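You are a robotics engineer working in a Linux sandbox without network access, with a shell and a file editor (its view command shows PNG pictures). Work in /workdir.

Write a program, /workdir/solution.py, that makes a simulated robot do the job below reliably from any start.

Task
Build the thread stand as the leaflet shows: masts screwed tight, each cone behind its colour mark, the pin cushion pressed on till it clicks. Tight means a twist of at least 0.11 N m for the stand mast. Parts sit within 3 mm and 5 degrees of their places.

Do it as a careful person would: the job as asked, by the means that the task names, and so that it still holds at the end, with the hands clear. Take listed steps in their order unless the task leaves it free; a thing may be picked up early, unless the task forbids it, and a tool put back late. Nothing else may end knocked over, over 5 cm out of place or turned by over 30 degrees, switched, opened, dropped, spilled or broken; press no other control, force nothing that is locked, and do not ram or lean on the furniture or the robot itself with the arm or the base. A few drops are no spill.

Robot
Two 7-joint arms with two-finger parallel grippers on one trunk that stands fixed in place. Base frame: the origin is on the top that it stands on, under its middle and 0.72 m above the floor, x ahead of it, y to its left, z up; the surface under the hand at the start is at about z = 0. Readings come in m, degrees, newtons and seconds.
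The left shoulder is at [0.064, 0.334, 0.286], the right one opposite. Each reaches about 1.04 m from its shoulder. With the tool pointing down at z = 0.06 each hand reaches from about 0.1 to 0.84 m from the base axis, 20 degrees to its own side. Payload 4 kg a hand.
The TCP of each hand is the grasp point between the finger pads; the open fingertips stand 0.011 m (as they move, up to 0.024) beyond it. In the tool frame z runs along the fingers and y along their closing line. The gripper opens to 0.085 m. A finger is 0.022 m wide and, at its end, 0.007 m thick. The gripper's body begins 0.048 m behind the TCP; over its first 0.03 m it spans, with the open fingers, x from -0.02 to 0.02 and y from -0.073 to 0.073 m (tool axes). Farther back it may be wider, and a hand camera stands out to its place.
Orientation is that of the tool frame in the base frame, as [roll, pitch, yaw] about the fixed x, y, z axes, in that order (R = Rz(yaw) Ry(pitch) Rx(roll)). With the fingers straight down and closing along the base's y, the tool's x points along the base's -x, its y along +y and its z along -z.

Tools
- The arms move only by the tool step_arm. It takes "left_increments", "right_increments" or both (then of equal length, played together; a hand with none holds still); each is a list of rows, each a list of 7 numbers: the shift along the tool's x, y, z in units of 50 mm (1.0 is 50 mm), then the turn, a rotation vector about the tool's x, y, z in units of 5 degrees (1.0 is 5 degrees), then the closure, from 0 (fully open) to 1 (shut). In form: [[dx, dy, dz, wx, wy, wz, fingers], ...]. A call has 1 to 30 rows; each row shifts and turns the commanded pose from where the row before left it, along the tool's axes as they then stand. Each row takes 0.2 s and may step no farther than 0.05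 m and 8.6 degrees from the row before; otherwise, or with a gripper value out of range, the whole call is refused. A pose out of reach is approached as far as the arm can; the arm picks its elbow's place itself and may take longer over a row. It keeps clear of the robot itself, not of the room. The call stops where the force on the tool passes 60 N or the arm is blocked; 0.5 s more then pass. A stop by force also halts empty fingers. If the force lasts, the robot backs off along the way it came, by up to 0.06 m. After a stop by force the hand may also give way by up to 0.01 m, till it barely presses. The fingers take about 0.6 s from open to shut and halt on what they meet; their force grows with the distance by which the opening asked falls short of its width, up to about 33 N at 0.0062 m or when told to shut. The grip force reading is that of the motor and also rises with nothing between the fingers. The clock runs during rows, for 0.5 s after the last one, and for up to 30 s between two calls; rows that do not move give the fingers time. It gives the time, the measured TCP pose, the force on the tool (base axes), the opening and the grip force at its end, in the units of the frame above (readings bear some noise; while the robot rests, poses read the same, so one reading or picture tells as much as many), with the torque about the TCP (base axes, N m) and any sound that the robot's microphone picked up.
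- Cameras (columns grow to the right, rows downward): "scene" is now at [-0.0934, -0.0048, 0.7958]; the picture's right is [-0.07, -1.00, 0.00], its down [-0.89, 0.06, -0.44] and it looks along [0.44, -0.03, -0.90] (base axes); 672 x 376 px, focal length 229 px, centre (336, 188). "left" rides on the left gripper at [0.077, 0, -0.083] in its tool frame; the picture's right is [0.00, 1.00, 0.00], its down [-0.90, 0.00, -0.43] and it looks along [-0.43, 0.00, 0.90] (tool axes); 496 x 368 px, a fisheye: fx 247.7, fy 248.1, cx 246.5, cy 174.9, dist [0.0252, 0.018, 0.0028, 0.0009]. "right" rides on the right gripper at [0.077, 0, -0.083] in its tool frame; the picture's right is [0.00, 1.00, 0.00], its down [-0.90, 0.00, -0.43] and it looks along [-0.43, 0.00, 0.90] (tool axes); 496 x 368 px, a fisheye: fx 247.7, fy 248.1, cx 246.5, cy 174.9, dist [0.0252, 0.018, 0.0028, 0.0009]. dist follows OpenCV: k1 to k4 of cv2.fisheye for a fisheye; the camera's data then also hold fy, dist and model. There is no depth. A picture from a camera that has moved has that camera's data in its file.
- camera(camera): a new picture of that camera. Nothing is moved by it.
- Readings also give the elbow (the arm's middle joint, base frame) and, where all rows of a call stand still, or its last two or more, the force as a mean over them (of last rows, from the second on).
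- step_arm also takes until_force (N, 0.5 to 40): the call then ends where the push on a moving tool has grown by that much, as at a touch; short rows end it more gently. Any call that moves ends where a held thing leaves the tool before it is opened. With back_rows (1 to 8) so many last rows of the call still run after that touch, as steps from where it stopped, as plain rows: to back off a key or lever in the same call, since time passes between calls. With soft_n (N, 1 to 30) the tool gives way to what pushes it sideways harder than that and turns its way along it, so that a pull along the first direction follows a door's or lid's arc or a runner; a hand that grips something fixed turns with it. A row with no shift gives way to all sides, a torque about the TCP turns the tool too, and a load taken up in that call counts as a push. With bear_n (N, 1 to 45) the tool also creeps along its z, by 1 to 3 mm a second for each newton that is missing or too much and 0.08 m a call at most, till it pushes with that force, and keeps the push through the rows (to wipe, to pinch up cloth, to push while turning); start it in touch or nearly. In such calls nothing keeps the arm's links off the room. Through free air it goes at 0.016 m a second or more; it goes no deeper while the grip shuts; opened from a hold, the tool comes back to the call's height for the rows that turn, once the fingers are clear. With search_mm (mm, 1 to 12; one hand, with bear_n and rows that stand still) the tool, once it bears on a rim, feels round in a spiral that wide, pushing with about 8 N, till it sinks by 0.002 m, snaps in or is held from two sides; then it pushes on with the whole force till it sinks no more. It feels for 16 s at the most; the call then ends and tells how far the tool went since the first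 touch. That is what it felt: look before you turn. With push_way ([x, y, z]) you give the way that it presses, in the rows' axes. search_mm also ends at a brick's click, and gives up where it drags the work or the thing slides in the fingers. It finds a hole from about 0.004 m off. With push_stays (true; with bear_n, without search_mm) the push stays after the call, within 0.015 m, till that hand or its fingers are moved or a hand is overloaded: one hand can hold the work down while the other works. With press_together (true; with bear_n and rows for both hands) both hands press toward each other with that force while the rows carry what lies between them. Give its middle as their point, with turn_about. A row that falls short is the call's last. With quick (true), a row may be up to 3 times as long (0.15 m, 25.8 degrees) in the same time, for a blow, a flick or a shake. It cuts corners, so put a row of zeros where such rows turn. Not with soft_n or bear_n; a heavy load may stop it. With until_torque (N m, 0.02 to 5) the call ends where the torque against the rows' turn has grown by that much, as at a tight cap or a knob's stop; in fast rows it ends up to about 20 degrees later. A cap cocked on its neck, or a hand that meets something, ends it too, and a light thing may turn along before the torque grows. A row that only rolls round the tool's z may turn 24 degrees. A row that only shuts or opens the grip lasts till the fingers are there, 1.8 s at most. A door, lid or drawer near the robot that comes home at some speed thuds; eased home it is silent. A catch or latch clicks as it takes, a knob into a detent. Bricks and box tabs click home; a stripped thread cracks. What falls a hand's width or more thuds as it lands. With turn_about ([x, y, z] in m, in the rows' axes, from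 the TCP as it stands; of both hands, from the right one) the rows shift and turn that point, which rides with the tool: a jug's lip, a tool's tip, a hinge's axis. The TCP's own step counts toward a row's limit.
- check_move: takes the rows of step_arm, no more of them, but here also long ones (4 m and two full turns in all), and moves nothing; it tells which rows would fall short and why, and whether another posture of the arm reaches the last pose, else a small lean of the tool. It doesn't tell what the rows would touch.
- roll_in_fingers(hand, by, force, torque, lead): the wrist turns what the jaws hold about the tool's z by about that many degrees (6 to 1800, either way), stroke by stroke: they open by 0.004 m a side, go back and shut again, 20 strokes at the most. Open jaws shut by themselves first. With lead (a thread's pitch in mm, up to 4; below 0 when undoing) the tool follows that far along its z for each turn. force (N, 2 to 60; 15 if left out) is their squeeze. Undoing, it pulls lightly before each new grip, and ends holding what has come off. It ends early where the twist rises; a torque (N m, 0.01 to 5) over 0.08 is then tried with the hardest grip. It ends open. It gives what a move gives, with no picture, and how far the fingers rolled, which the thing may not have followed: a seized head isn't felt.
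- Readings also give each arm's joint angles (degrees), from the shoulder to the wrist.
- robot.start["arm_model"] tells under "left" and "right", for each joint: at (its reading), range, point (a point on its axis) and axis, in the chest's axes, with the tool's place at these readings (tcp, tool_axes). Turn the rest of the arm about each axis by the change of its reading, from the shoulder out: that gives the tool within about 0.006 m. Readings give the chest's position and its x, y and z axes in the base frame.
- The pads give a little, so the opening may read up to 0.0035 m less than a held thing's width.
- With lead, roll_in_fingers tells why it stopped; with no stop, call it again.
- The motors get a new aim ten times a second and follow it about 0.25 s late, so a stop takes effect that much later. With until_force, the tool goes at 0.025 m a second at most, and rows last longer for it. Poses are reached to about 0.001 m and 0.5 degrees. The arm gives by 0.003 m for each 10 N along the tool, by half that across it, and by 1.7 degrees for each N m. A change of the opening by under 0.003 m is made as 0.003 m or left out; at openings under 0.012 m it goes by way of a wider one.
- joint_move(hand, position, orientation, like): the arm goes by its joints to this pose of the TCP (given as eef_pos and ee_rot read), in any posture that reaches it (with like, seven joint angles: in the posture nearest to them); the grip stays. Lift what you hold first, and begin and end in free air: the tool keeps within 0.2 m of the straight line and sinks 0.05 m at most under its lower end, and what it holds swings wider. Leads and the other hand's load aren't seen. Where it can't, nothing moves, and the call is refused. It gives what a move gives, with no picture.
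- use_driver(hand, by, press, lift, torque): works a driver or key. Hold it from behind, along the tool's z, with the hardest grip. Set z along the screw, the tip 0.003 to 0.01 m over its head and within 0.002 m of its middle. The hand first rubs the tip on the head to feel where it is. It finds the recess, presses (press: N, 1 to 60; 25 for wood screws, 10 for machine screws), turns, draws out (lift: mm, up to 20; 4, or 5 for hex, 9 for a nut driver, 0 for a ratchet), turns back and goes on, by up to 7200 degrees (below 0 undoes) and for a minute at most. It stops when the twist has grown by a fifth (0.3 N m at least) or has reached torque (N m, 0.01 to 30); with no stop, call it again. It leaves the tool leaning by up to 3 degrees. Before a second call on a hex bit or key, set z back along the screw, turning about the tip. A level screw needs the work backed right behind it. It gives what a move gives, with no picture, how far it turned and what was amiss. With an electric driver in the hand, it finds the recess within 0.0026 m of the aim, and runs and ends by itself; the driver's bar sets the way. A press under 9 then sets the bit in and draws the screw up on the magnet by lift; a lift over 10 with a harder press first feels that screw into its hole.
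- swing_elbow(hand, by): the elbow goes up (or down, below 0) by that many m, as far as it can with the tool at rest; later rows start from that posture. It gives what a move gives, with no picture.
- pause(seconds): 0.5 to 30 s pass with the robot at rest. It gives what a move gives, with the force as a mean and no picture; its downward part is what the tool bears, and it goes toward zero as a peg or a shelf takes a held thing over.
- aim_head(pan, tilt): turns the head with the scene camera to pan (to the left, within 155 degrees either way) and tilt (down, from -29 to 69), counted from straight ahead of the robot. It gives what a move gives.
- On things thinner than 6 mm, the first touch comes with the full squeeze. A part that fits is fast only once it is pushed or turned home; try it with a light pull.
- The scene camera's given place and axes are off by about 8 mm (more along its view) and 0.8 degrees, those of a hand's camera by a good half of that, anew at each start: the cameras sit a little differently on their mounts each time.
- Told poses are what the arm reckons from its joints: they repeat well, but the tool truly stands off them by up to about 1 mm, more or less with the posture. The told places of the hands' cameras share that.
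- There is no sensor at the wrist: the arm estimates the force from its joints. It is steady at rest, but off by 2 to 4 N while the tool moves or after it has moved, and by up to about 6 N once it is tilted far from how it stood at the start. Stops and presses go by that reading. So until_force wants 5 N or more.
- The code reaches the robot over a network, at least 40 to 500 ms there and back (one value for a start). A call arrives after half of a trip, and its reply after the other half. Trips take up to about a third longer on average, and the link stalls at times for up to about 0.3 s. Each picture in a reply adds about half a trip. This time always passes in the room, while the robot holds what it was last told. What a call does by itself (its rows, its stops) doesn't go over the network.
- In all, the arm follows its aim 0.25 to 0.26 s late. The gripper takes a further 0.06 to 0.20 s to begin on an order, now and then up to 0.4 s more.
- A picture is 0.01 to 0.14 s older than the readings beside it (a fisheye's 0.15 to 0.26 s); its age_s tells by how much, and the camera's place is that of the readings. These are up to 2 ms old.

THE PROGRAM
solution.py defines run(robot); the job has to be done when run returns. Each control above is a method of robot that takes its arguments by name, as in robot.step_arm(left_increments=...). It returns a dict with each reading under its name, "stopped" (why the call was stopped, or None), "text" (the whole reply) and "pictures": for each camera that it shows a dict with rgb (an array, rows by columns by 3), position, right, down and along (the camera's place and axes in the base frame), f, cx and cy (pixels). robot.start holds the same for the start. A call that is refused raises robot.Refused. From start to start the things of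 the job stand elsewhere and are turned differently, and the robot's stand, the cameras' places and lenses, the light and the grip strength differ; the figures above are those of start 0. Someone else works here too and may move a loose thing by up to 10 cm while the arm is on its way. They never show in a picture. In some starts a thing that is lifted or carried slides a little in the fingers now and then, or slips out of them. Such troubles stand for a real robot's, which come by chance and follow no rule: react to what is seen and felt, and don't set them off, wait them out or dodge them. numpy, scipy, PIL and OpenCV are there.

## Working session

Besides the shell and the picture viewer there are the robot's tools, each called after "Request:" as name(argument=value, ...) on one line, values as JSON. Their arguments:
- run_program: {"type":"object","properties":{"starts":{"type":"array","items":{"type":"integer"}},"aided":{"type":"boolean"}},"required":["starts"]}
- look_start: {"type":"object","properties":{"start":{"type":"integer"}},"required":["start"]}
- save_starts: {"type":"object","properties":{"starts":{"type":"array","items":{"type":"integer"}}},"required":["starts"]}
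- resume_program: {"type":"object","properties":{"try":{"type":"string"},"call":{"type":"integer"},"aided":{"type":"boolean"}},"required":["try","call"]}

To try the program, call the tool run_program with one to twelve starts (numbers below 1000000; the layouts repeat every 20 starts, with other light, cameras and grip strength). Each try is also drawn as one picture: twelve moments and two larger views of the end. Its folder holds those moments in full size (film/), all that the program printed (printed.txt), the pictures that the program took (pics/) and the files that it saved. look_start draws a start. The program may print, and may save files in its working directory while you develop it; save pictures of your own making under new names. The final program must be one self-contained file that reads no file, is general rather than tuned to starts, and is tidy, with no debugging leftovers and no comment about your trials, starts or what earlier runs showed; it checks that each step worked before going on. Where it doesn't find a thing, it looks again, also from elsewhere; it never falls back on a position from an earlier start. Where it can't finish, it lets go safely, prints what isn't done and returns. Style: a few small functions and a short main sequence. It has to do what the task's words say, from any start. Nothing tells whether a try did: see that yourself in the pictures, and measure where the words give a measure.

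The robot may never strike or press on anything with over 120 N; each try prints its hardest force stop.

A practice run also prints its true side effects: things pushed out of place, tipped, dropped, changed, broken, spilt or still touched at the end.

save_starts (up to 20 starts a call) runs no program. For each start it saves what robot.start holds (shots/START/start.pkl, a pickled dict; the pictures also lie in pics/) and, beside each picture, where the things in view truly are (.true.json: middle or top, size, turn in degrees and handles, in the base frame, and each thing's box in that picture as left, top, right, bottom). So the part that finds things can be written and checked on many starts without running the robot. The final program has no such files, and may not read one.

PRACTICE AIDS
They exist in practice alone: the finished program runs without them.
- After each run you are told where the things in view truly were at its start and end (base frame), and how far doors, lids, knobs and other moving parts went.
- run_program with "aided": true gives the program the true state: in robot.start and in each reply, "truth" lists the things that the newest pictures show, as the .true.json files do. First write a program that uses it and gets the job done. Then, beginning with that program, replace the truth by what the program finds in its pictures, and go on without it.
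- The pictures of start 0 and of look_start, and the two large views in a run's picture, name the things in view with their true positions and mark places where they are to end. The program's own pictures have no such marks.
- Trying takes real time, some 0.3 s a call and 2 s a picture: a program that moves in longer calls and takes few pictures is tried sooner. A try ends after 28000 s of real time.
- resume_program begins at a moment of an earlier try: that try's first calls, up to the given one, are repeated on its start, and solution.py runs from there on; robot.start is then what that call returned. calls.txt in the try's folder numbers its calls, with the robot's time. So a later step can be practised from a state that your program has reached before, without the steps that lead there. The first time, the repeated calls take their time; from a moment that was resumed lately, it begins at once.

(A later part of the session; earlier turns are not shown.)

Request:
run_program(starts=[50,51,53,40,43,44], aided=true)

```text
start 50: the program ran to its end; ended at 1870 s after 728 calls; force stops 0; side effects: none; picture: runs/023_start50/film.png
truly, at the start (base frame, m): thread stand base middle [0.282, 0.029, 0.018], turned -11.0 degrees; spindle middle [0.22, 0.395, 0.038], turned 90.0 degrees; cone holder middle [0.161, 0.407, 0.021], turned -35.0 degrees; twist cone middle [0.355, -0.34, 0.041], turned 90.0 degrees; spindle middle [0.29, 0.395, 0.038], turned 90.0 degrees; cone holder middle [0.252, 0.3, 0.024], turned 113.0 degrees; twist cone middle [0.449, -0.262, 0.041], turned -142.0 degrees; spindle middle [0.36, 0.395, 0.038], turned 90.0 degrees; cone holder middle [0.357, 0.296, 0.024], turned -53.0 degrees; twist cone middle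 [0.435, -0.34, 0.041], turned 90.0 degrees; spindle middle [0.43, 0.395, 0.038], turned 90.0 degrees; cone holder middle [0.458, 0.351, 0.024], turned -88.0 degrees; twist cone middle [0.355, -0.265, 0.041], turned 90.0 degrees; thread guide bar middle [0.325, 0.237, 0.019], turned 0.0 degrees; thimble middle [0.374, -0.4, 0.009], turned -10.0 degrees; stand mast middle [0.435, -0.195, 0.077], turned 90.0 degrees
truly, at the end (base frame, m): thread stand base middle [0.281, 0.029, 0.018], turned -10.0 degrees; cone holder middle [0.389, 0.009, 0.036], turned -91.0 degrees; twist cone middle [0.177, 0.047, 0.058], turned -20.0 degrees; cone holder middle [0.247, 0.036, 0.036], turned 142.0 degrees; twist cone middle [0.247, 0.036, 0.058], turned -43.0 degrees; cone holder middle [0.176, 0.048, 0.036], turned -93.0 degrees; twist cone middle [0.319, 0.022, 0.058], turned 69.0 degrees; cone holder middle [0.318, 0.022, 0.036], turned 128.0 degrees; twist cone middle [0.389, 0.009, 0.058], turned -20.0 degrees; thread guide bar middle [0.293, 0.088, 0.148], turned -10.0 degrees; thimble middle [0.341, -0.04, 0.032], turned 101.0 degrees; stand mast middle [0.174, 0.11, 0.089], turned 149.0 degrees; stand mast middle [0.41, 0.067, 0.089], turned 109.0 degrees; pin cushion middle [0.2, -0.015, 0.035], turned 130.0 degrees; beige shorts middle [0.316, -0.574, 0.038], its own corners (two of the hem, then the upper outer ends) [[0.326, -0.528, 0.005], [0.196, -0.537, 0.005], [0.198, -0.642, 0.01], [0.346, -0.667, 0.006]], the middle of its top edge [0.24, -0.594, 0.005], 18% lying open; work basket middle [0.295, -0.58, 0.045], turned 0.0 degrees
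The thread stand is built.

start 51: the program ran to its end; ended at 1486 s after 641 calls; force stops 0; side effects: none; picture: runs/023_start51/film.png
truly, at the start (base frame, m): thread stand base middle [0.335, -0.017, 0.018], turned -86.0 degrees; spindle middle [0.22, 0.345, 0.038], turned 90.0 degrees; cone holder middle [0.177, 0.26, 0.024], turned -116.0 degrees; twist cone middle [0.355, -0.39, 0.041], turned 90.0 degrees; spindle middle [0.29, 0.345, 0.038], turned 90.0 degrees; cone holder middle [0.286, 0.247, 0.024], turned -86.0 degrees; twist cone middle [0.423, -0.316, 0.041], turned -61.0 degrees; spindle middle [0.36, 0.345, 0.038], turned 90.0 degrees; cone holder middle [0.377, 0.261, 0.024], turned 171.0 degrees; twist cone middle [0.435, -0.39, 0.041], turned 90.0 degrees; spindle middle [0.43, 0.345, 0.038], turned 90.0 degrees; cone holder middle [0.484, 0.376, 0.022], turned 15.0 degrees; twist cone middle [0.355, -0.315, 0.041], turned 90.0 degrees; thread guide bar middle [0.325, 0.187, 0.019], turned 0.0 degrees; thimble middle [0.224, -0.224, 0.02], turned 107.0 degrees; stand mast middle [0.435, -0.245, 0.077], turned 90.0 degrees
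truly, at the end (base frame, m): thread stand base middle [0.334, -0.017, 0.018], turned -86.0 degrees; cone holder middle [0.336, -0.053, 0.036], turned -27.0 degrees; twist cone middle [0.326, 0.091, 0.058], turned -66.0 degrees; cone holder middle [0.327, 0.09, 0.036], turned 137.0 degrees; twist cone middle [0.331, 0.02, 0.058], turned 92.0 degrees; cone holder middle [0.331, 0.019, 0.036], turned 144.0 degrees; twist cone middle [0.336, -0.052, 0.058], turned -175.0 degrees; cone holder middle [0.34, -0.124, 0.036], turned -8.0 degrees; twist cone middle [0.339, -0.123, 0.058], turned -147.0 degrees; thread guide bar middle [0.394, -0.013, 0.148], turned -86.0 degrees; thimble middle [0.281, -0.094, 0.032], turned 159.0 degrees; stand mast middle [0.386, 0.107, 0.089], turned 134.0 degrees; stand mast middle [0.402, -0.133, 0.089], turned 104.0 degrees; pin cushion middle [0.271, 0.051, 0.035], turned -9.0 degrees; pressing cloth middle [0.294, 0.551, 0.024], its own corners [[0.284, 0.53, 0.017], [0.22, 0.655, 0.011], [0.257, 0.638, 0.03], [0.432, 0.448, 0.001]], 28% lying open; beige shorts middle [0.316, -0.624, 0.038], its own corners (two of the hem, then the upper outer ends) [[0.326, -0.578, 0.005], [0.196, -0.587, 0.005], [0.198, -0.692, 0.01], [0.346, -0.717, 0.006]], the middle of its top edge [0.24, -0.644, 0.005], 18% lying open
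The thread stand is built.

start 53: the program ran to its end; ended at 1214 s after 552 calls; force stops 0; side effects: none; picture: runs/023_start53/film.png
truly, at the start (base frame, m): thread stand base middle [0.258, -0.031, 0.018], turned -138.0 degrees; spindle middle [0.214, 0.351, 0.038], turned 88.0 degrees; cone holder middle [0.164, 0.363, 0.023], turned 1.0 degrees; twist cone middle [0.355, -0.39, 0.041], turned 90.0 degrees; spindle middle [0.284, 0.349, 0.038], turned 88.0 degrees; cone holder middle [0.196, 0.251, 0.024], turned -151.0 degrees; twist cone middle [0.435, -0.315, 0.041], turned 90.0 degrees; spindle middle [0.354, 0.346, 0.038], turned 88.0 degrees; cone holder middle [0.363, 0.261, 0.024], turned -20.0 degrees; twist cone middle [0.435, -0.39, 0.041], turned 90.0 degrees; spindle middle [0.424, 0.343, 0.038], turned 88.0 degrees; cone holder middle [0.477, 0.256, 0.021], turned -118.0 degrees; twist cone middle [0.355, -0.315, 0.041], turned 90.0 degrees; thread guide bar middle [0.313, 0.189, 0.019], turned -2.0 degrees; thimble middle [0.208, -0.335, 0.02], turned -25.0 degrees; stand mast middle [0.435, -0.245, 0.077], turned 90.0 degrees
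truly, at the end (base frame, m): thread stand base middle [0.257, -0.031, 0.018], turned -138.0 degrees; cone holder middle [0.232, -0.055, 0.036], turned -75.0 degrees; twist cone middle [0.339, 0.042, 0.058], turned -119.0 degrees; cone holder middle [0.338, 0.041, 0.036], turned 102.0 degrees; twist cone middle [0.285, -0.006, 0.058], turned -158.0 degrees; cone holder middle [0.285, -0.006, 0.036], turned -88.0 degrees; twist cone middle [0.232, -0.054, 0.058], turned 132.0 degrees; cone holder middle [0.177, -0.103, 0.036], turned -65.0 degrees; twist cone middle [0.177, -0.102, 0.058], turned 161.0 degrees; thread guide bar middle [0.297, -0.076, 0.148], turned 42.0 degrees; thimble middle [0.165, -0.036, 0.032], turned 17.0 degrees; stand mast middle [0.387, 0.004, 0.089], turned 132.0 degrees; stand mast middle [0.208, -0.156, 0.089], turned 111.0 degrees; pin cushion middle [0.272, 0.06, 0.035], turned -158.0 degrees; pressing cloth middle [0.294, 0.551, 0.024], its own corners [[0.284, 0.53, 0.017], [0.22, 0.655, 0.011], [0.257, 0.638, 0.03], [0.432, 0.448, 0.001]], 28% lying open; beige shorts middle [0.316, -0.624, 0.038], its own corners (two of the hem, then the upper outer ends) [[0.326, -0.578, 0.005], [0.196, -0.587, 0.005], [0.198, -0.692, 0.01], [0.346, -0.717, 0.006]], the middle of its top edge [0.24, -0.644, 0.005], 18% lying open
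The thread stand is built.

start 40: the program ran to its end; ended at 2378 s after 1035 calls; force stops 0; side effects: none; picture: runs/023_start40/film.png
truly, at the start (base frame, m): thread stand base middle [0.275, -0.197, 0.018], turned -177.0 degrees; spindle middle [0.22, 0.245, 0.038], turned 90.0 degrees; cone holder middle [0.198, 0.189, 0.024], turned 165.0 degrees; twist cone middle [0.355, -0.49, 0.041], turned 90.0 degrees; spindle middle [0.29, 0.245, 0.038], turned 90.0 degrees; cone holder middle [0.292, 0.144, 0.024], turned -9.0 degrees; twist cone middle [0.425, -0.41, 0.041], turned 162.0 degrees; spindle middle [0.36, 0.245, 0.038], turned 90.0 degrees; cone holder middle [0.363, 0.172, 0.024], turned 90.0 degrees; twist cone middle [0.435, -0.49, 0.041], turned 90.0 degrees; spindle middle [0.43, 0.245, 0.038], turned 90.0 degrees; cone holder middle [0.466, 0.186, 0.024], turned -131.0 degrees; twist cone middle [0.355, -0.415, 0.041], turned 90.0 degrees; thread guide bar middle [0.325, 0.087, 0.019], turned 0.0 degrees; thimble middle [0.225, -0.487, 0.02], turned 14.0 degrees; stand mast middle [0.435, -0.345, 0.077], turned 90.0 degrees
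truly, at the end (base frame, m): thread stand base middle [0.275, -0.197, 0.018], turned -177.0 degrees; cone holder middle [0.312, -0.195, 0.036], turned 61.0 degrees; twist cone middle [0.383, -0.191, 0.058], turned -138.0 degrees; cone holder middle [0.239, -0.198, 0.036], turned 4.0 degrees; twist cone middle [0.313, -0.195, 0.058], turned -154.0 degrees; cone holder middle [0.383, -0.191, 0.036], turned 163.0 degrees; twist cone middle [0.239, -0.199, 0.058], turned 105.0 degrees; cone holder middle [0.168, -0.202, 0.036], turned 173.0 degrees; twist cone middle [0.169, -0.201, 0.058], turned 133.0 degrees; thread guide bar middle [0.278, -0.257, 0.148], turned -177.0 degrees; thimble middle [0.201, -0.143, 0.032], turned 76.0 degrees; stand mast middle [0.158, -0.263, 0.089], turned -137.0 degrees; stand mast middle [0.398, -0.251, 0.089], turned 103.0 degrees; pin cushion middle [0.344, -0.136, 0.035], turned 163.0 degrees; cone board middle [0.325, -0.42, 0.01], turned -90.0 degrees; pressing cloth middle [0.294, 0.451, 0.024], its own corners [[0.284, 0.43, 0.017], [0.22, 0.555, 0.011], [0.257, 0.538, 0.03], [0.432, 0.348, 0.001]], 28% lying open
The thread stand is built.

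start 43: the program ran to its end; ended at 1336 s after 589 calls; force stops 0; side effects: none; picture: runs/023_start43/film.png
truly, at the start (base frame, m): thread stand base middle [0.258, -0.092, 0.018], turned -162.0 degrees; spindle middle [0.22, 0.295, 0.038], turned 90.0 degrees; cone holder middle [0.212, 0.222, 0.024], turned 90.0 degrees; twist cone middle [0.348, -0.428, 0.041], turned 90.0 degrees; spindle middle [0.29, 0.295, 0.038], turned 90.0 degrees; cone holder middle [0.287, 0.222, 0.024], turned 90.0 degrees; twist cone middle [0.428, -0.353, 0.041], turned 90.0 degrees; spindle middle [0.36, 0.295, 0.038], turned 90.0 degrees; cone holder middle [0.433, 0.191, 0.024], turned -152.0 degrees; twist cone middle [0.428, -0.428, 0.041], turned 90.0 degrees; spindle middle [0.43, 0.295, 0.038], turned 90.0 degrees; cone holder middle [0.485, 0.331, 0.021], turned -26.0 degrees; twist cone middle [0.348, -0.353, 0.041], turned 90.0 degrees; thread guide bar middle [0.325, 0.137, 0.019], turned 0.0 degrees; thimble middle [0.261, -0.417, 0.02], turned -164.0 degrees; stand mast middle [0.428, -0.283, 0.077], turned 90.0 degrees
truly, at the end (base frame, m): thread stand base middle [0.256, -0.091, 0.018], turned -162.0 degrees; cone holder middle [0.291, -0.079, 0.036], turned -41.0 degrees; twist cone middle [0.358, -0.055, 0.058], turned -132.0 degrees; cone holder middle [0.358, -0.056, 0.036], turned -121.0 degrees; twist cone middle [0.292, -0.079, 0.058], turned -171.0 degrees; cone holder middle [0.155, -0.124, 0.036], turned -163.0 degrees; twist cone middle [0.224, -0.102, 0.058], turned 118.0 degrees; cone holder middle [0.224, -0.102, 0.036], turned -76.0 degrees; twist cone middle [0.155, -0.125, 0.058], turned 98.0 degrees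; thread guide bar middle [0.276, -0.147, 0.148], turned 18.0 degrees; thimble middle [0.17, -0.058, 0.032], turned -55.0 degrees; stand mast middle [0.161, -0.186, 0.089], turned 148.0 degrees; stand mast middle [0.389, -0.11, 0.089], turned 118.0 degrees; pin cushion middle [0.306, -0.013, 0.035], turned -135.0 degrees; pressing cloth middle [0.294, 0.501, 0.024], its own corners [[0.284, 0.48, 0.017], [0.22, 0.605, 0.011], [0.257, 0.588, 0.03], [0.432, 0.398, 0.001]], 28% lying open; cone board middle [0.318, -0.358, 0.01], turned -90.0 degrees
The thread stand is built.

start 44: the program ran to its end; ended at 1548 s after 613 calls; force stops 0; side effects: none; picture: runs/023_start44/film.png
truly, at the start (base frame, m): thread stand base middle [0.188, -0.035, 0.018], turned -83.0 degrees; spindle middle [0.17, 0.345, 0.038], turned 90.0 degrees; cone holder middle [0.19, 0.281, 0.024], turned -171.0 degrees; twist cone middle [0.305, -0.39, 0.041], turned 90.0 degrees; spindle middle [0.24, 0.345, 0.038], turned 90.0 degrees; cone holder middle [0.438, 0.351, 0.021], turned 86.0 degrees; twist cone middle [0.385, -0.315, 0.041], turned 90.0 degrees; spindle middle [0.31, 0.345, 0.038], turned 90.0 degrees; cone holder middle [0.283, 0.277, 0.024], turned 3.0 degrees; twist cone middle [0.385, -0.39, 0.041], turned 90.0 degrees; spindle middle [0.38, 0.345, 0.038], turned 90.0 degrees; cone holder middle [0.41, 0.255, 0.024], turned 32.0 degrees; twist cone middle [0.305, -0.315, 0.041], turned 90.0 degrees; thread guide bar middle [0.275, 0.187, 0.019], turned 0.0 degrees; thimble middle [0.17, -0.363, 0.02], turned 125.0 degrees; stand mast middle [0.385, -0.245, 0.077], turned 90.0 degrees
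truly, at the end (base frame, m): thread stand base middle [0.189, -0.035, 0.018], turned -83.0 degrees; cone holder middle [0.184, 0.002, 0.036], turned -90.0 degrees; twist cone middle [0.174, 0.072, 0.058], turned -64.0 degrees; cone holder middle [0.201, -0.143, 0.036], turned -145.0 degrees; twist cone middle [0.183, 0.002, 0.058], turned -113.0 degrees; cone holder middle [0.194, -0.07, 0.036], turned -29.0 degrees; twist cone middle [0.194, -0.07, 0.058], turned 177.0 degrees; cone holder middle [0.174, 0.072, 0.036], turned -138.0 degrees; twist cone middle [0.201, -0.141, 0.058], turned -143.0 degrees; thread guide bar middle [0.249, -0.029, 0.148], turned -83.0 degrees; thimble middle [0.14, -0.113, 0.032], turned -58.0 degrees; stand mast middle [0.263, -0.147, 0.089], turned 97.0 degrees; stand mast middle [0.234, 0.091, 0.089], turned 67.0 degrees; pin cushion middle [0.122, 0.029, 0.035], turned 39.0 degrees; beige shorts middle [0.266, -0.624, 0.038], its own corners (two of the hem, then the upper outer ends) [[0.276, -0.578, 0.005], [0.146, -0.587, 0.005], [0.148, -0.692, 0.01], [0.296, -0.717, 0.006]], the middle of its top edge [0.19, -0.644, 0.005], 18% lying open; pressing cloth middle [0.244, 0.551, 0.024], its own corners [[0.234, 0.53, 0.017], [0.17, 0.655, 0.011], [0.207, 0.638, 0.03], [0.382, 0.448, 0.001]], 28% lying open
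The thread stand is built.
```

```bash
cd /workdir && python3 dev/sum.py -t 023_start50 023_start51 023_start53 023_start40 023_start43 023_start44; cp -r src /tmp/src_run023
```

```text
##### 023_start50
 cal.77 cal.77 .57 .56 .54 .51 .48 .56 .56 .43 .56 .3 .47 .42 .36
holder: <r-30 20> S.7 I46 I46 G46 I0 C.53
thimble: N.3[373,-258,17|52,76] **moving green cone** <r-10 up 13 w38+18> S.65 P1 N.02[390,-252,17|18,90] **the thimble is not where it was seen** F:thim .34[369,-319,17]
thimble: N.26[382,-331,20|0,0] **moving blue cone** <r-10 up 15 w38+18> S.76 P0 <r0 3> S.07[-7,-12,0] **the thimble is not where it was seen** F:thim .28[375,-398,9]
thimble: N.39[373,-401,9|91,-13] <r-100 lie 53 w18+18> P0 N.34[146,-76,10|66,-59] <l60 lie 30 w18+18> P0 N.26[301,136,12|0,0] <l-10 2> S.8 I0 C.82
pin cushion: N.47[250,-224,23|0,0] <r-10 4> S.7 I1 C.74! C.71
guide bar: <l-10 0> S.64 I0 C.77 **The thread stand is built.**
##### 023_start51
 cal.8 cal.81 .61 .55 .55 .52 .47 .56 .51 .44 .5 .39 .44 .42 .4
spindle: <l-10 1> S.66 I13 I0 C.55
pin cushion: <r-20 4> S.74 SLIP F:cush .4[225,-188,21]
pin cushion: N.53[227,-190,16|153,4] <r120 lie 50 w37+18> P1 N.45[207,-73,19|38,-71] <l40 lie 22 w37+18> P0 N.59[188,118,15|0,0] <l-10 2> S.71 I8 I1 C.75! C.75
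cream cone: <r-10 0> S.52 I24 I0 C.62
guide bar: <l-10 5> S.69 I-1 C.71 **The thread stand is built.**
##### 023_start53
 cal.72 cal.74 .6 .53 .52 .48 .38 .54 .55 .46 .53 .64 .46 .43 .53
spindle: <l-10 2> S.68 I14 I14 G0 C.48
spindle: <l-10 4> S.67 I14 I0 C.49
holder: <l-50 lie 25 w21+18> S.58 P0 N.48[278,261,24|0,0] <l-10 2> S.72 I0 C.54
guide bar: <l-10 0> S.67 I0 C.75 **The thread stand is built.**
##### 023_start40
 cal.76 cal.73 .53 .42 .41 .41 .39 .51 .46 .45 .49 .6 .41 .36 .57
spindle: <l-20 3> S.36 SLIP F:spin .36[356,-68,4]
spindle: N.29[355,-70,5|70,61] <r50 up 27 w8+18> P0 <r-20 1> S.44 SLIP F:spin .3[376,-157,24]
spindle: N.31[377,-157,24|-79,43] <l-60 up 32 w8+18> P0 <r-20 1> S.66 SLIP F:spin .5[313,-131,50]
spindle: N.53[312,-130,50|0,0] <r-20 2> S.63 I0 C.67
spindle: <l-20 3> S.45 SLIP
thimble: <r-20 2> S.12[14,-9,0] **the thimble is not where it was seen** F:thim .49[286,-506,20]
thimble: N.35[287,-506,20|0,0] <r-10 3> S.84 I0 C.82
red cone: <r-10 2> S.62 SLIP F:cone .48[421,-404,42]
red cone: N.51[421,-403,41|0,0] <r-10 3> S.65 I0 C.7
guide bar: <l-10 1> S.71 I0 C.14 **the guide bar does not sit in its place**
guide bar: N.39[279,-257,148|-3,0] <r-10 0> S.73 I0 C.75 **The thread stand is built.**
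##### 023_start43
 cal.74 cal.71 .52 .43 .42 .35 .38 .49 .44 .43 .44 .56 .44 .4 .58
holder: <l-20 2> S.06[12,13,0] **the cone holder is not where it was seen** F:hold .39[341,185,24]
holder: N.31[342,184,24|0,0] <l-20 3> S.57 I42 I45 G45 I1 C.54
pin cushion: <r-10 3> S.74 I8 I0 C.66 C.73
guide bar: <l-10 0> S.72 I0 C.76 **The thread stand is built.**
##### 023_start44
 cal.77 cal.75 .56 .51 .51 .5 .45 .52 .47 .46 .46 .52 .45 .33 .56
mast: N.43[385,-246,77|0,0] <r0 0> S.57 I0 C.57 screw r120 C.48 C.58
holder: <l-30 6> S.71 SLIP
holder: N.47[190,281,25|0,0] <r0 6> S.67 I1 C.54
cream cone: <r-10 1> S.54 I27 I1 C.59
guide bar: <l-10 1> S.7 I0 C.73 **The thread stand is built.**
```

```bash
cd /workdir; ls; wc -l src/*.py dev/logwrap.py; cat build.sh; cat dev/logwrap.py
```

```text
build.sh
dev
dev.txt
pics
runs
shots
solution.py
src
start0
tab.py
   88 src/a_geometry.py
  158 src/b_shapes.py
  259 src/c_vision.py
  196 src/d_hand.py
  358 src/e_table.py
  418 src/f_job.py
   64 src/survey0.py
   88 dev/logwrap.py
 1629 total
#!/bin/bash
# build.sh [drop probability] [names]
cd /workdir; cat src/[a-z]_*.py dev/logwrap.py > solution.py; echo "_DROP, _WHICH = ${1:-0}, '${2:-}'.split(',')" >> solution.py; python3 -c "import ast;ast.parse(open('/workdir/solution.py').read())"


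# ---- development wrapper
import pickle as _pickle, time as _time
_run = run
_out = open('dev.txt', 'w')
_print = print
def dbg(*a, **k): _print(*a, file=_out, flush=True, **k)
def print(*a):
    dbg(*a)
    if a[0] != 'Trouble:': _print(*a)
_notes = []
def _state(t):
    return dict(base=t.base.copy(), trays=[T for _, T in t.trays], racks=[T for _, T in t.racks], clutter=np.float16(t.clutter), parts=[(p.name, p.T, p.racked, p.placed, p.done, p.seat.copy()) for p in t.parts])
def note(what, part, arm, T, base=None, table=None):
    _notes.append(dict(table=table and _state(table), index=_B.table.parts.index(part), what=what, name=part.name, arm=arm.name, T=T.copy(), base=None if base is None else base.copy(), seat=part.seat.copy(), tool=arm.tool.copy(), mount=arm.mount.copy(), i=len(_p.log) - 1))
_rng = np.random.default_rng(int(_time.time() * 1000) % 100000)
_dropped = []
def _drop(s, k):
    key = next(iter(k)); h = key.split('_')[0]; rows = k[key]; arm = [a for a in _B.arms if a.name == h][0]
    if not arm.held or len(k) > 1 or _dropped.count(arm.held) >= max(_DROP, 1) or len(rows) < 12 or norm(np.sum(rows, 0)[:2]) < 1.5: return
    if not any(x in arm.held.name for x in _WHICH): return
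    _dropped.append(arm.held)
    if _rng.random() > _DROP: return
    n = int(_rng.integers(4, len(rows) - 3)); c = max(1 - (arm.grasp.width + 0.02) / STROKE, 0)
    s._r.step_arm(**{key: rows[:n] + [r[:6] + [c] for r in rows[n:n + 3]]})
    r = dict(s._r.step_arm(**{key: [[0] * 6 + [1.0]]}))
    r['stopped'] = 'the held thing left the tool'; r['text'] += '\nINJECTED: the held thing left the tool'
    return r
_surveys = []
_update, _view = Table.update, Arm.view
def _new_view(self):
    v = _view(self); v.i = len(_p.log) - 1; return v
def _new_update(self, sights):
    _surveys.append(dict(sights=[[(v.i, v.mount.copy()) for v in vs] for vs in sights], **_state(self)))
    _update(self, sights)
Table.update, Arm.view = _new_update, _new_view
_init = Builder.__init__
def _new_init(self, robot):
    global _B
    _B = self; _init(self, robot)
Builder.__init__ = _new_init
_attempt, _fails = Builder.attempt, {}
def _new_attempt(self, step, *a):
    ok = _attempt(self, step, *a)
    if not ok and step.__name__ == 'install' and _DROP:
        _fails[a[0]] = _fails.get(a[0], 0) + 1
        if _fails[a[0]] >= 4 + _DROP:
            print('GAVE UP', a[0].name); _attempt(self, self.let_go); raise _Stop
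    return ok
class _Stop(Exception): pass
Builder.attempt = _new_attempt
class _Proxy:
    def __init__(s, robot):
        s._r, s.start, s.Refused, s.log, s.n = robot, robot.start, robot.Refused, [('start', {}, robot.start)], 0
    def __getattr__(s, name):
        def call(**k):
            t = _time.time()
            try:
                r = _drop(s, k) if name == 'step_arm' and _DROP else None
                r = r or getattr(s._r, name)(**k)
            except s.Refused as e:
                s.log.append((name, k, str(e))); dbg('   # REFUSED', name, e); raise
            s.n += 1
            s.log.append((name, k, dict(r)))
            h = k.get('hand') or ('left' if 'left_increments' in k else 'right' if 'right_increments' in k else None)
            keys = ('clock', 'left_', 'right_', 'chest', 'head pan', 'stopped', 'left joints', 'right joints')
            extra = [l for l in r['text'].split('\n') if l and not l.startswith(keys)]
            if h and name != 'check_move':
                dbg('   #%d %s %s t=%s %s %s F%s T%s o=%s g=%s j=%s %s %s %s (%.1fs)' % (s.n, name, h, r.get('clock'), r.get(h + '_eef_pos'), r.get(h + '_ee_rot'), r.get(h + '_ft_force'), r.get(h + '_ft_torque'), r.get(h + '_opening'), r.get(h + '_gripper_force'), [round(j) for j in r.get(h + '_joint angles', [])], {a: (b if 'incr' not in a else len(b)) for a, b in k.items() if a not in ('hand', 'like')}, r['stopped'] or '', extra or '', _time.time() - t))
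            else:
                dbg('   #%d %s %s %s (%.1fs)' % (s.n, name, k.get('camera', ''), extra if name != 'camera' else '', _time.time() - t))
            return r
        return call
def run(robot):
    global _p
    p = _p = _Proxy(robot)
    try:
        _run(p)
    except _Stop:
        pass
    finally:
        for _, _, r in p.log:
            if isinstance(r, dict) and r.get('pictures'):
                r['pictures'] = {n: dict(c, rgb=cv2.imencode('.png', np.ascontiguousarray(c['rgb']))[1]) for n, c in r['pictures'].items()}
        _pickle.dump([(a, b, c if isinstance(c, str) else dict(c)) for a, b, c in p.log], open('log.pkl', 'wb'))
        _pickle.dump(_surveys, open('surveys.pkl', 'wb'))
        _pickle.dump(_notes, open('notes.pkl', 'wb'))
```

```bash
cd /workdir; cat src/a_geometry.py src/b_shapes.py
```

```text
"""Builds the thread stand: masts, spindles, holders, thimble, pin cushion, cones, guide bar.

Lengths are in metres, angles in degrees, and poses are 4 x 4 matrices in the robot's base frame.
"""
import copy
import itertools

import cv2
import numpy as np
from scipy import ndimage
from scipy.spatial.transform import Rotation

MM = 0.001
UP = np.array([0.0, 0.0, 1.0])


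class Trouble(Exception):
    """A step did not work out."""


class Gone(Trouble):
    """A part has been moved, or has slipped away."""


class OutOfReach(Trouble):
    """An arm fell short of a pose."""


# ---------------------------------------------------------------- poses

def pose(at=(0, 0, 0), turn=(0, 0, 0)):
    """The pose at a point, turned by a rotation vector."""
    T = np.eye(4)
    T[:3, :3], T[:3, 3] = Rotation.from_rotvec(turn, degrees=True).as_matrix(), at
    return T


def yawed(angle):
    return pose(turn=angle * UP)


def lifted(T, height):
    return pose(height * UP) @ T


def apply(T, points):
    return np.asarray(points) @ T[:3, :3].T + T[:3, 3]


def inverse(T):
    return np.linalg.inv(T)


def turn_of(T):
    return Rotation.from_matrix(T[:3, :3]).as_rotvec(degrees=True)


def tilt_of(axis):
    """The rotation vector that takes the vertical to this axis."""
    hinge = np.cross(UP, axis) + (1e-9, 0, 0)
    return hinge / norm(hinge) * np.degrees(np.arctan2(norm(hinge), axis[2]))


def lies(T):
    return abs(T[2, 2]) < 0.9


def between(a, b, share):
    """The pose that lies a share of the way from one to another."""
    return pose(a[:3, 3] + share * (b - a)[:3, 3], share * turn_of(b @ inverse(a))) @ pose(-a[:3, 3]) @ a


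def norm(v):
    return np.sqrt(np.einsum("...i,...i", v, v))


def grid(*ranges):
    return np.stack(np.meshgrid(*ranges, indexing="ij"), -1).reshape(-1, len(ranges))


def box(x, y, z, step=8 * MM):
    """Points that fill a box."""
    return grid(*[np.linspace(a, b, int(np.ceil(abs(b - a) / step)) + 1) for a, b in (x, y, z)])


def circle(radius, z, count):
    a = np.linspace(0, 2 * np.pi, count, endpoint=False)
    return np.c_[radius * np.cos(a), radius * np.sin(a), np.full(count, z)]


# ---------------------------------------------------------------- shapes of the parts

# Each material's look under even light: mean and spread of log brightness, log red/green, log blue/green.
PAINT = {
    "mat": (0, -0.22, -0.2, 0.5, 0.08, 0.06),
    "wood": (0.4, 0.1, -0.27, 0.25, 0.06, 0.1),
    "plate": (0.25, -0.06, 0, 0.4, 0.05, 0.05),
    "steel": (0.1, 0.02, -0.08, 0.6, 0.07, 0.08),
    "white": (0.58, 0, -0.05, 0.25, 0.04, 0.05),
    "black": (-0.6, 0.02, -0.12, 0.35, 0.08, 0.08),
    "teak": (0.15, 0.24, -0.26, 0.3, 0.08, 0.13),
    "gold": (-0.15, 0.19, -0.63, 0.35, 0.11, 0.25),
    "orange": (0.02, 0.37, -0.66, 0.36, 0.12, 0.17),
    "walnut": (-0.45, 0.27, -0.42, 0.45, 0.09, 0.15),
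    "card": (0.24, 0.04, -0.19, 0.25, 0.06, 0.08),
    "blue": (-0.3, -0.02, 0.2, 0.45, 0.08, 0.14),
    "red": (-0.35, 0.57, -0.15, 0.45, 0.2, 0.09),
    "cream": (0.38, 0.03, -0.17, 0.28, 0.05, 0.07),
    "green": (-0.35, -0.14, -0.34, 0.45, 0.11, 0.08),
}
THREADS = ("blue", "red", "cream", "green")


class Turned:
    """A solid of revolution, from its section: rows of radius and height in mm, and the paint up to the next row.

    `paint` is what it is known by from afar. `tilts` are the ways in which it may rest other than upright; the last lies.
    """

    def __init__(self, section, paint, tilts):
        corners, paints = np.array([row[:2] for row in section]) * MM, [row[2] for row in section]
        self.radius, self.height = corners.max(0)
        self.pieces = [np.vstack([circle(*a, 24), circle(*b, 24)]) for a, b in zip(corners, corners[1:])]
        self.paint = paint
        self.core = np.vstack([piece for piece, own in zip(self.pieces, paints) if own == paint] or self.pieces)
        skin = [(*point, *(b - a) / norm(b - a), own) for a, b, own in zip(corners, corners[1:], paints)
                for point in np.linspace(a, b, 2 * int(norm(b - a) / (4 * MM)) + 3)[1::2]]
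        self.walls = np.array([row[:4] for row in skin if row[3] > 0.1])
        self.points = np.vstack(self.pieces + [circle(r, z, 12) for r, z, *_ in self.walls])
        self.rests = [self.resting(tilt) for tilt in (0, *tilts)]
        tipped = self.resting(0.67 * np.degrees(np.arctan2(self.radius, 0.4 * self.height)))
        self.stances = self.rests[0] + [T for ring in (tipped, self.rests[-1]) for T in ring[::len(ring) // 9 + 1] if lies(T)]
        self.attitudes = [T for tilt in range(0, 181, 10) for T in self.resting(tilt)]
        self.solid = np.zeros((800, 200), np.uint8)
        cv2.fillPoly(self.solid, [np.int32(corners * 4000 + 0.5)], 1)
        self.solid = cv2.erode(self.solid, np.ones((5, 5)))
        slopes = np.diff(corners, axis=0)
        slopes = np.vstack([slopes[-1], slopes, slopes[0]])
        slopes = slopes[:, ::-1] * (1, -1) / norm(slopes)[:, None]
        self.rims, *self.flanks = (np.vstack([circle(*row, int(6 + 1500 * r)) for row, (r, _) in zip(rows, corners) if r > 0])
                                   for rows in (corners, slopes, slopes[1:]))
        painted = [row for row in skin if row[4]][::2]
        self.spots = np.vstack([circle(r, z, 12) for r, z, *_ in painted] + [np.zeros((0, 3))])
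        self.normals = np.vstack([circle(dz, -dr, 12) for _, _, dr, dz, _ in painted] + [np.zeros((0, 3))])
        self.paints = np.repeat([row[4] for row in painted], 12)

    def resting(self, tilt):
        """Its poses all round when it rests on the origin at some tilt."""
        rest, count = pose(turn=(0, tilt, 0)), 1 + int(np.sin(np.radians(tilt)) * (20 + 500 * self.height))
        foot = (apply(rest, self.core)[:, 0].mean(), 0, apply(rest, self.points)[:, 2].min())
        return [yawed(360 * k / count) @ pose(np.negative(foot)) @ rest for k in range(count)]

    def seen(self, points, eye):
        way = (eye - points) / norm(eye - points)[:, None]
        rays = points[:, None] + way[:, None] * np.linspace(1.5 * MM, 1.1 * self.height + self.radius, 40)[:, None]
        r, z = np.int32(np.hypot(rays[..., 0], rays[..., 1]) * 4000), np.int32(rays[..., 2] * 4000)
        return ~(self.solid[z.clip(0, 799), r.clip(0, 199)] * (z > 0)).any(1)

    def features(self, eye):
        """What an eye sees of it: edge points with their directions, and surface points with their paints."""
        r, z, dr, dz = self.walls.T
        reach = (r + dr / dz * (eye[2] - z)) / (norm(eye[:2]) + 1e-9)
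        r, z, dr, dz, reach = np.tile(np.c_[self.walls, reach][abs(reach) < 0.97], (2, 1)).T
        angle = np.arctan2(eye[1], eye[0]) + np.arccos(reach) * np.repeat([1, -1], len(reach) // 2)
        (below, above), way = self.flanks, eye - self.rims
        rims = self.rims[((below * above).sum(1) < 0.9) | ((below * way).sum(1) * (above * way).sum(1) < 0)]
        edges = np.vstack([rims, np.c_[r * np.cos(angle), r * np.sin(angle), z]])
        ways = np.vstack([np.cross(UP, rims), np.c_[dr * np.cos(angle), dr * np.sin(angle), dz]])
        keep = self.seen(edges, eye)
        facing = (self.normals * (eye - self.spots)).sum(1) > 0.3 * norm(eye - self.spots)
        facing[facing] = self.seen(self.spots[facing], eye)
        return edges[keep], ways[keep], self.spots[facing], self.paints[facing]


class Slab:
    """A box with its origin under its middle, and with patches on its top: x, y, half sizes or radius, paint."""

    def __init__(self, size, paint, patches=()):
        x, y, self.height = np.array(size) * (MM / 2, MM / 2, MM)
        self.radius = np.hypot(x, y)
        self.points = box((-x, x), (-y, y), (0, self.height), 0.03)
        self.pieces, self.paint, self.core = [self.points], paint, self.points[self.points[:, 2] == self.height]
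        ways = sorted(np.arange(-90, 90, 2), key=abs)
        self.rests = [[yawed(way) for way in some] for some in (ways[:7], ways[7:])]
        self.stances = [yawed(way) for way in range(0, 180, 15)]
        self.attitudes = [yawed(way) @ pose(turn=(0, tilt, 0)) for way in range(0, 180, 3) for tilt in range(-36, 37, 4)]
        self.rim, self.rim_ways = self.outline(x, y, 8 * MM)
        top = [(self.rim, self.rim_ways)]
        spots = box((-0.9 * x, 0.9 * x), (-0.7 * y, 0.7 * y), (0, 0), 0.04)
        self.paints = [paint] * len(spots)
        for u, v, half, patch in patches:
            centre = np.array([u, v, 0]) * MM
            if np.ndim(half):
                edge, way = self.outline(half[0] * MM, half[1] * MM, 3 * MM)
            else:
                edge = circle(half * MM, 0, 12)
                way = np.cross(UP, edge)
            top.append((edge + centre, way))
            if patch:
                spots = np.vstack([spots, centre + 0.7 * edge[::3]])
                self.paints += [patch] * len(edge[::3])
        self.edges, self.ways = (np.vstack(rows) for rows in zip(*top))
        self.edges, self.spots = self.edges + self.height * UP, spots + self.height * UP

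    @staticmethod
    def outline(x, y, step):
        corners = np.array([(-x, -y, 0), (x, -y, 0), (x, y, 0), (-x, y, 0), (-x, -y, 0)])
        sides = [np.linspace(a, b, int(norm(b - a) / step) + 2)[1:-1] for a, b in zip(corners, corners[1:])]
        return np.vstack(sides), np.repeat(np.diff(corners, axis=0), [len(s) for s in sides], axis=0)

    def features(self, eye):
        outward = np.cross(self.rim_ways, UP) / norm(self.rim_ways)[:, None]
        keep = (outward * (eye - self.rim)).sum(1) > 0.1 * norm(eye - self.rim)
        return (np.vstack([self.edges, self.rim[keep]]), np.vstack([self.ways, self.rim_ways[keep]]),
                self.spots, np.array(self.paints))


def middle_of(shape, T):
    return apply(T, shape.height / 2 * UP)


HOLES = (-108, -36, 36, 108)
BASE = Slab((290, 160, 20), "plate", [(x, 0, 4.4, None) for x in HOLES] + [(x, -34, (17, 5), None) for x in HOLES])
BAR = Slab((270, 22, 6), "teak", [(x, 0, 5.5, "white") for x in (-90, -30, 30, 90)]
           + [(x, 0, 3.7, None) for x in (-120, 120)])
RACK, SLOTS = Slab((234, 24, 14), "teak"), (-105, -35, 35, 105)
BLOCK = Slab((8, 54, 8), "teak")
TRAY = Slab((300, 220, 8), "wood")
MAST = Turned([(0, 0, None), (12.5, 0, None), (12.5, 18, None), (5.6, 23.5, None), (5.6, 100, None),
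               (10.8, 100, "black"), (10.8, 125.5, "black"), (3, 125.5, None), (3, 138, None), (0, 138, None)],
              "black", (91,))
SPINDLE = Turned([(0, 0, None), (3.1, 0, None), (4, 1.5, None), (4, 58.5, None), (3.1, 60, None), (0, 60, None)],
                 "steel", (90,))
SUNK_SPINDLE = Turned([(0, 13.9, None), (4.6, 14, None), (4, 14, None), (4, 58.5, None), (3.1, 60, None), (0, 60, None)],
                      "steel", ())
PEG = Turned([(0, 0, None), (5, 0, None), (5, 14, None), (0, 14, None)], "steel", ())
DOWELS = ((30, 74, 8), (110, 74, 8))
HOLDER = Turned([(4.4, 0, "white"), (23, 0, "white"), (23, 5.3, "white"), (10.4, 5.3, "white"), (10.4, 30, "white"),
                 (8, 32, "white"), (4.4, 32, None), (4.4, 0, None)], "white", (17, 180, 115))
THIMBLE = Turned([(0, 0, None), (9, 0, "gold"), (8.2, 19.3, None), (7.8, 20.2, None), (6.8, 21.3, "gold"),
                  (5.2, 22.2, None), (2.8, 22.9, None), (0, 23, None)], "gold", (92,))
CUSHION = Turned([(4.3, 0, "walnut"), (16.5, 0, "walnut"), (16.5, 12, "orange"), (19, 16.5, "orange"),
                  (15.5, 24.5, "orange"), (8, 28.5, "orange"), (0, 30, None)], "orange", (17, 180, 160, 81))
CONES = {thread: Turned([(11.2, 0, "card"), (13, 0, None), (22, 4, thread), (17.6, 56.5, thread), (13, 60.4, "card"),
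                         (13, 66, "card"), (11.2, 66, None), (11.2, 0, None)], thread, (17, 94))
         for thread in THREADS}
```

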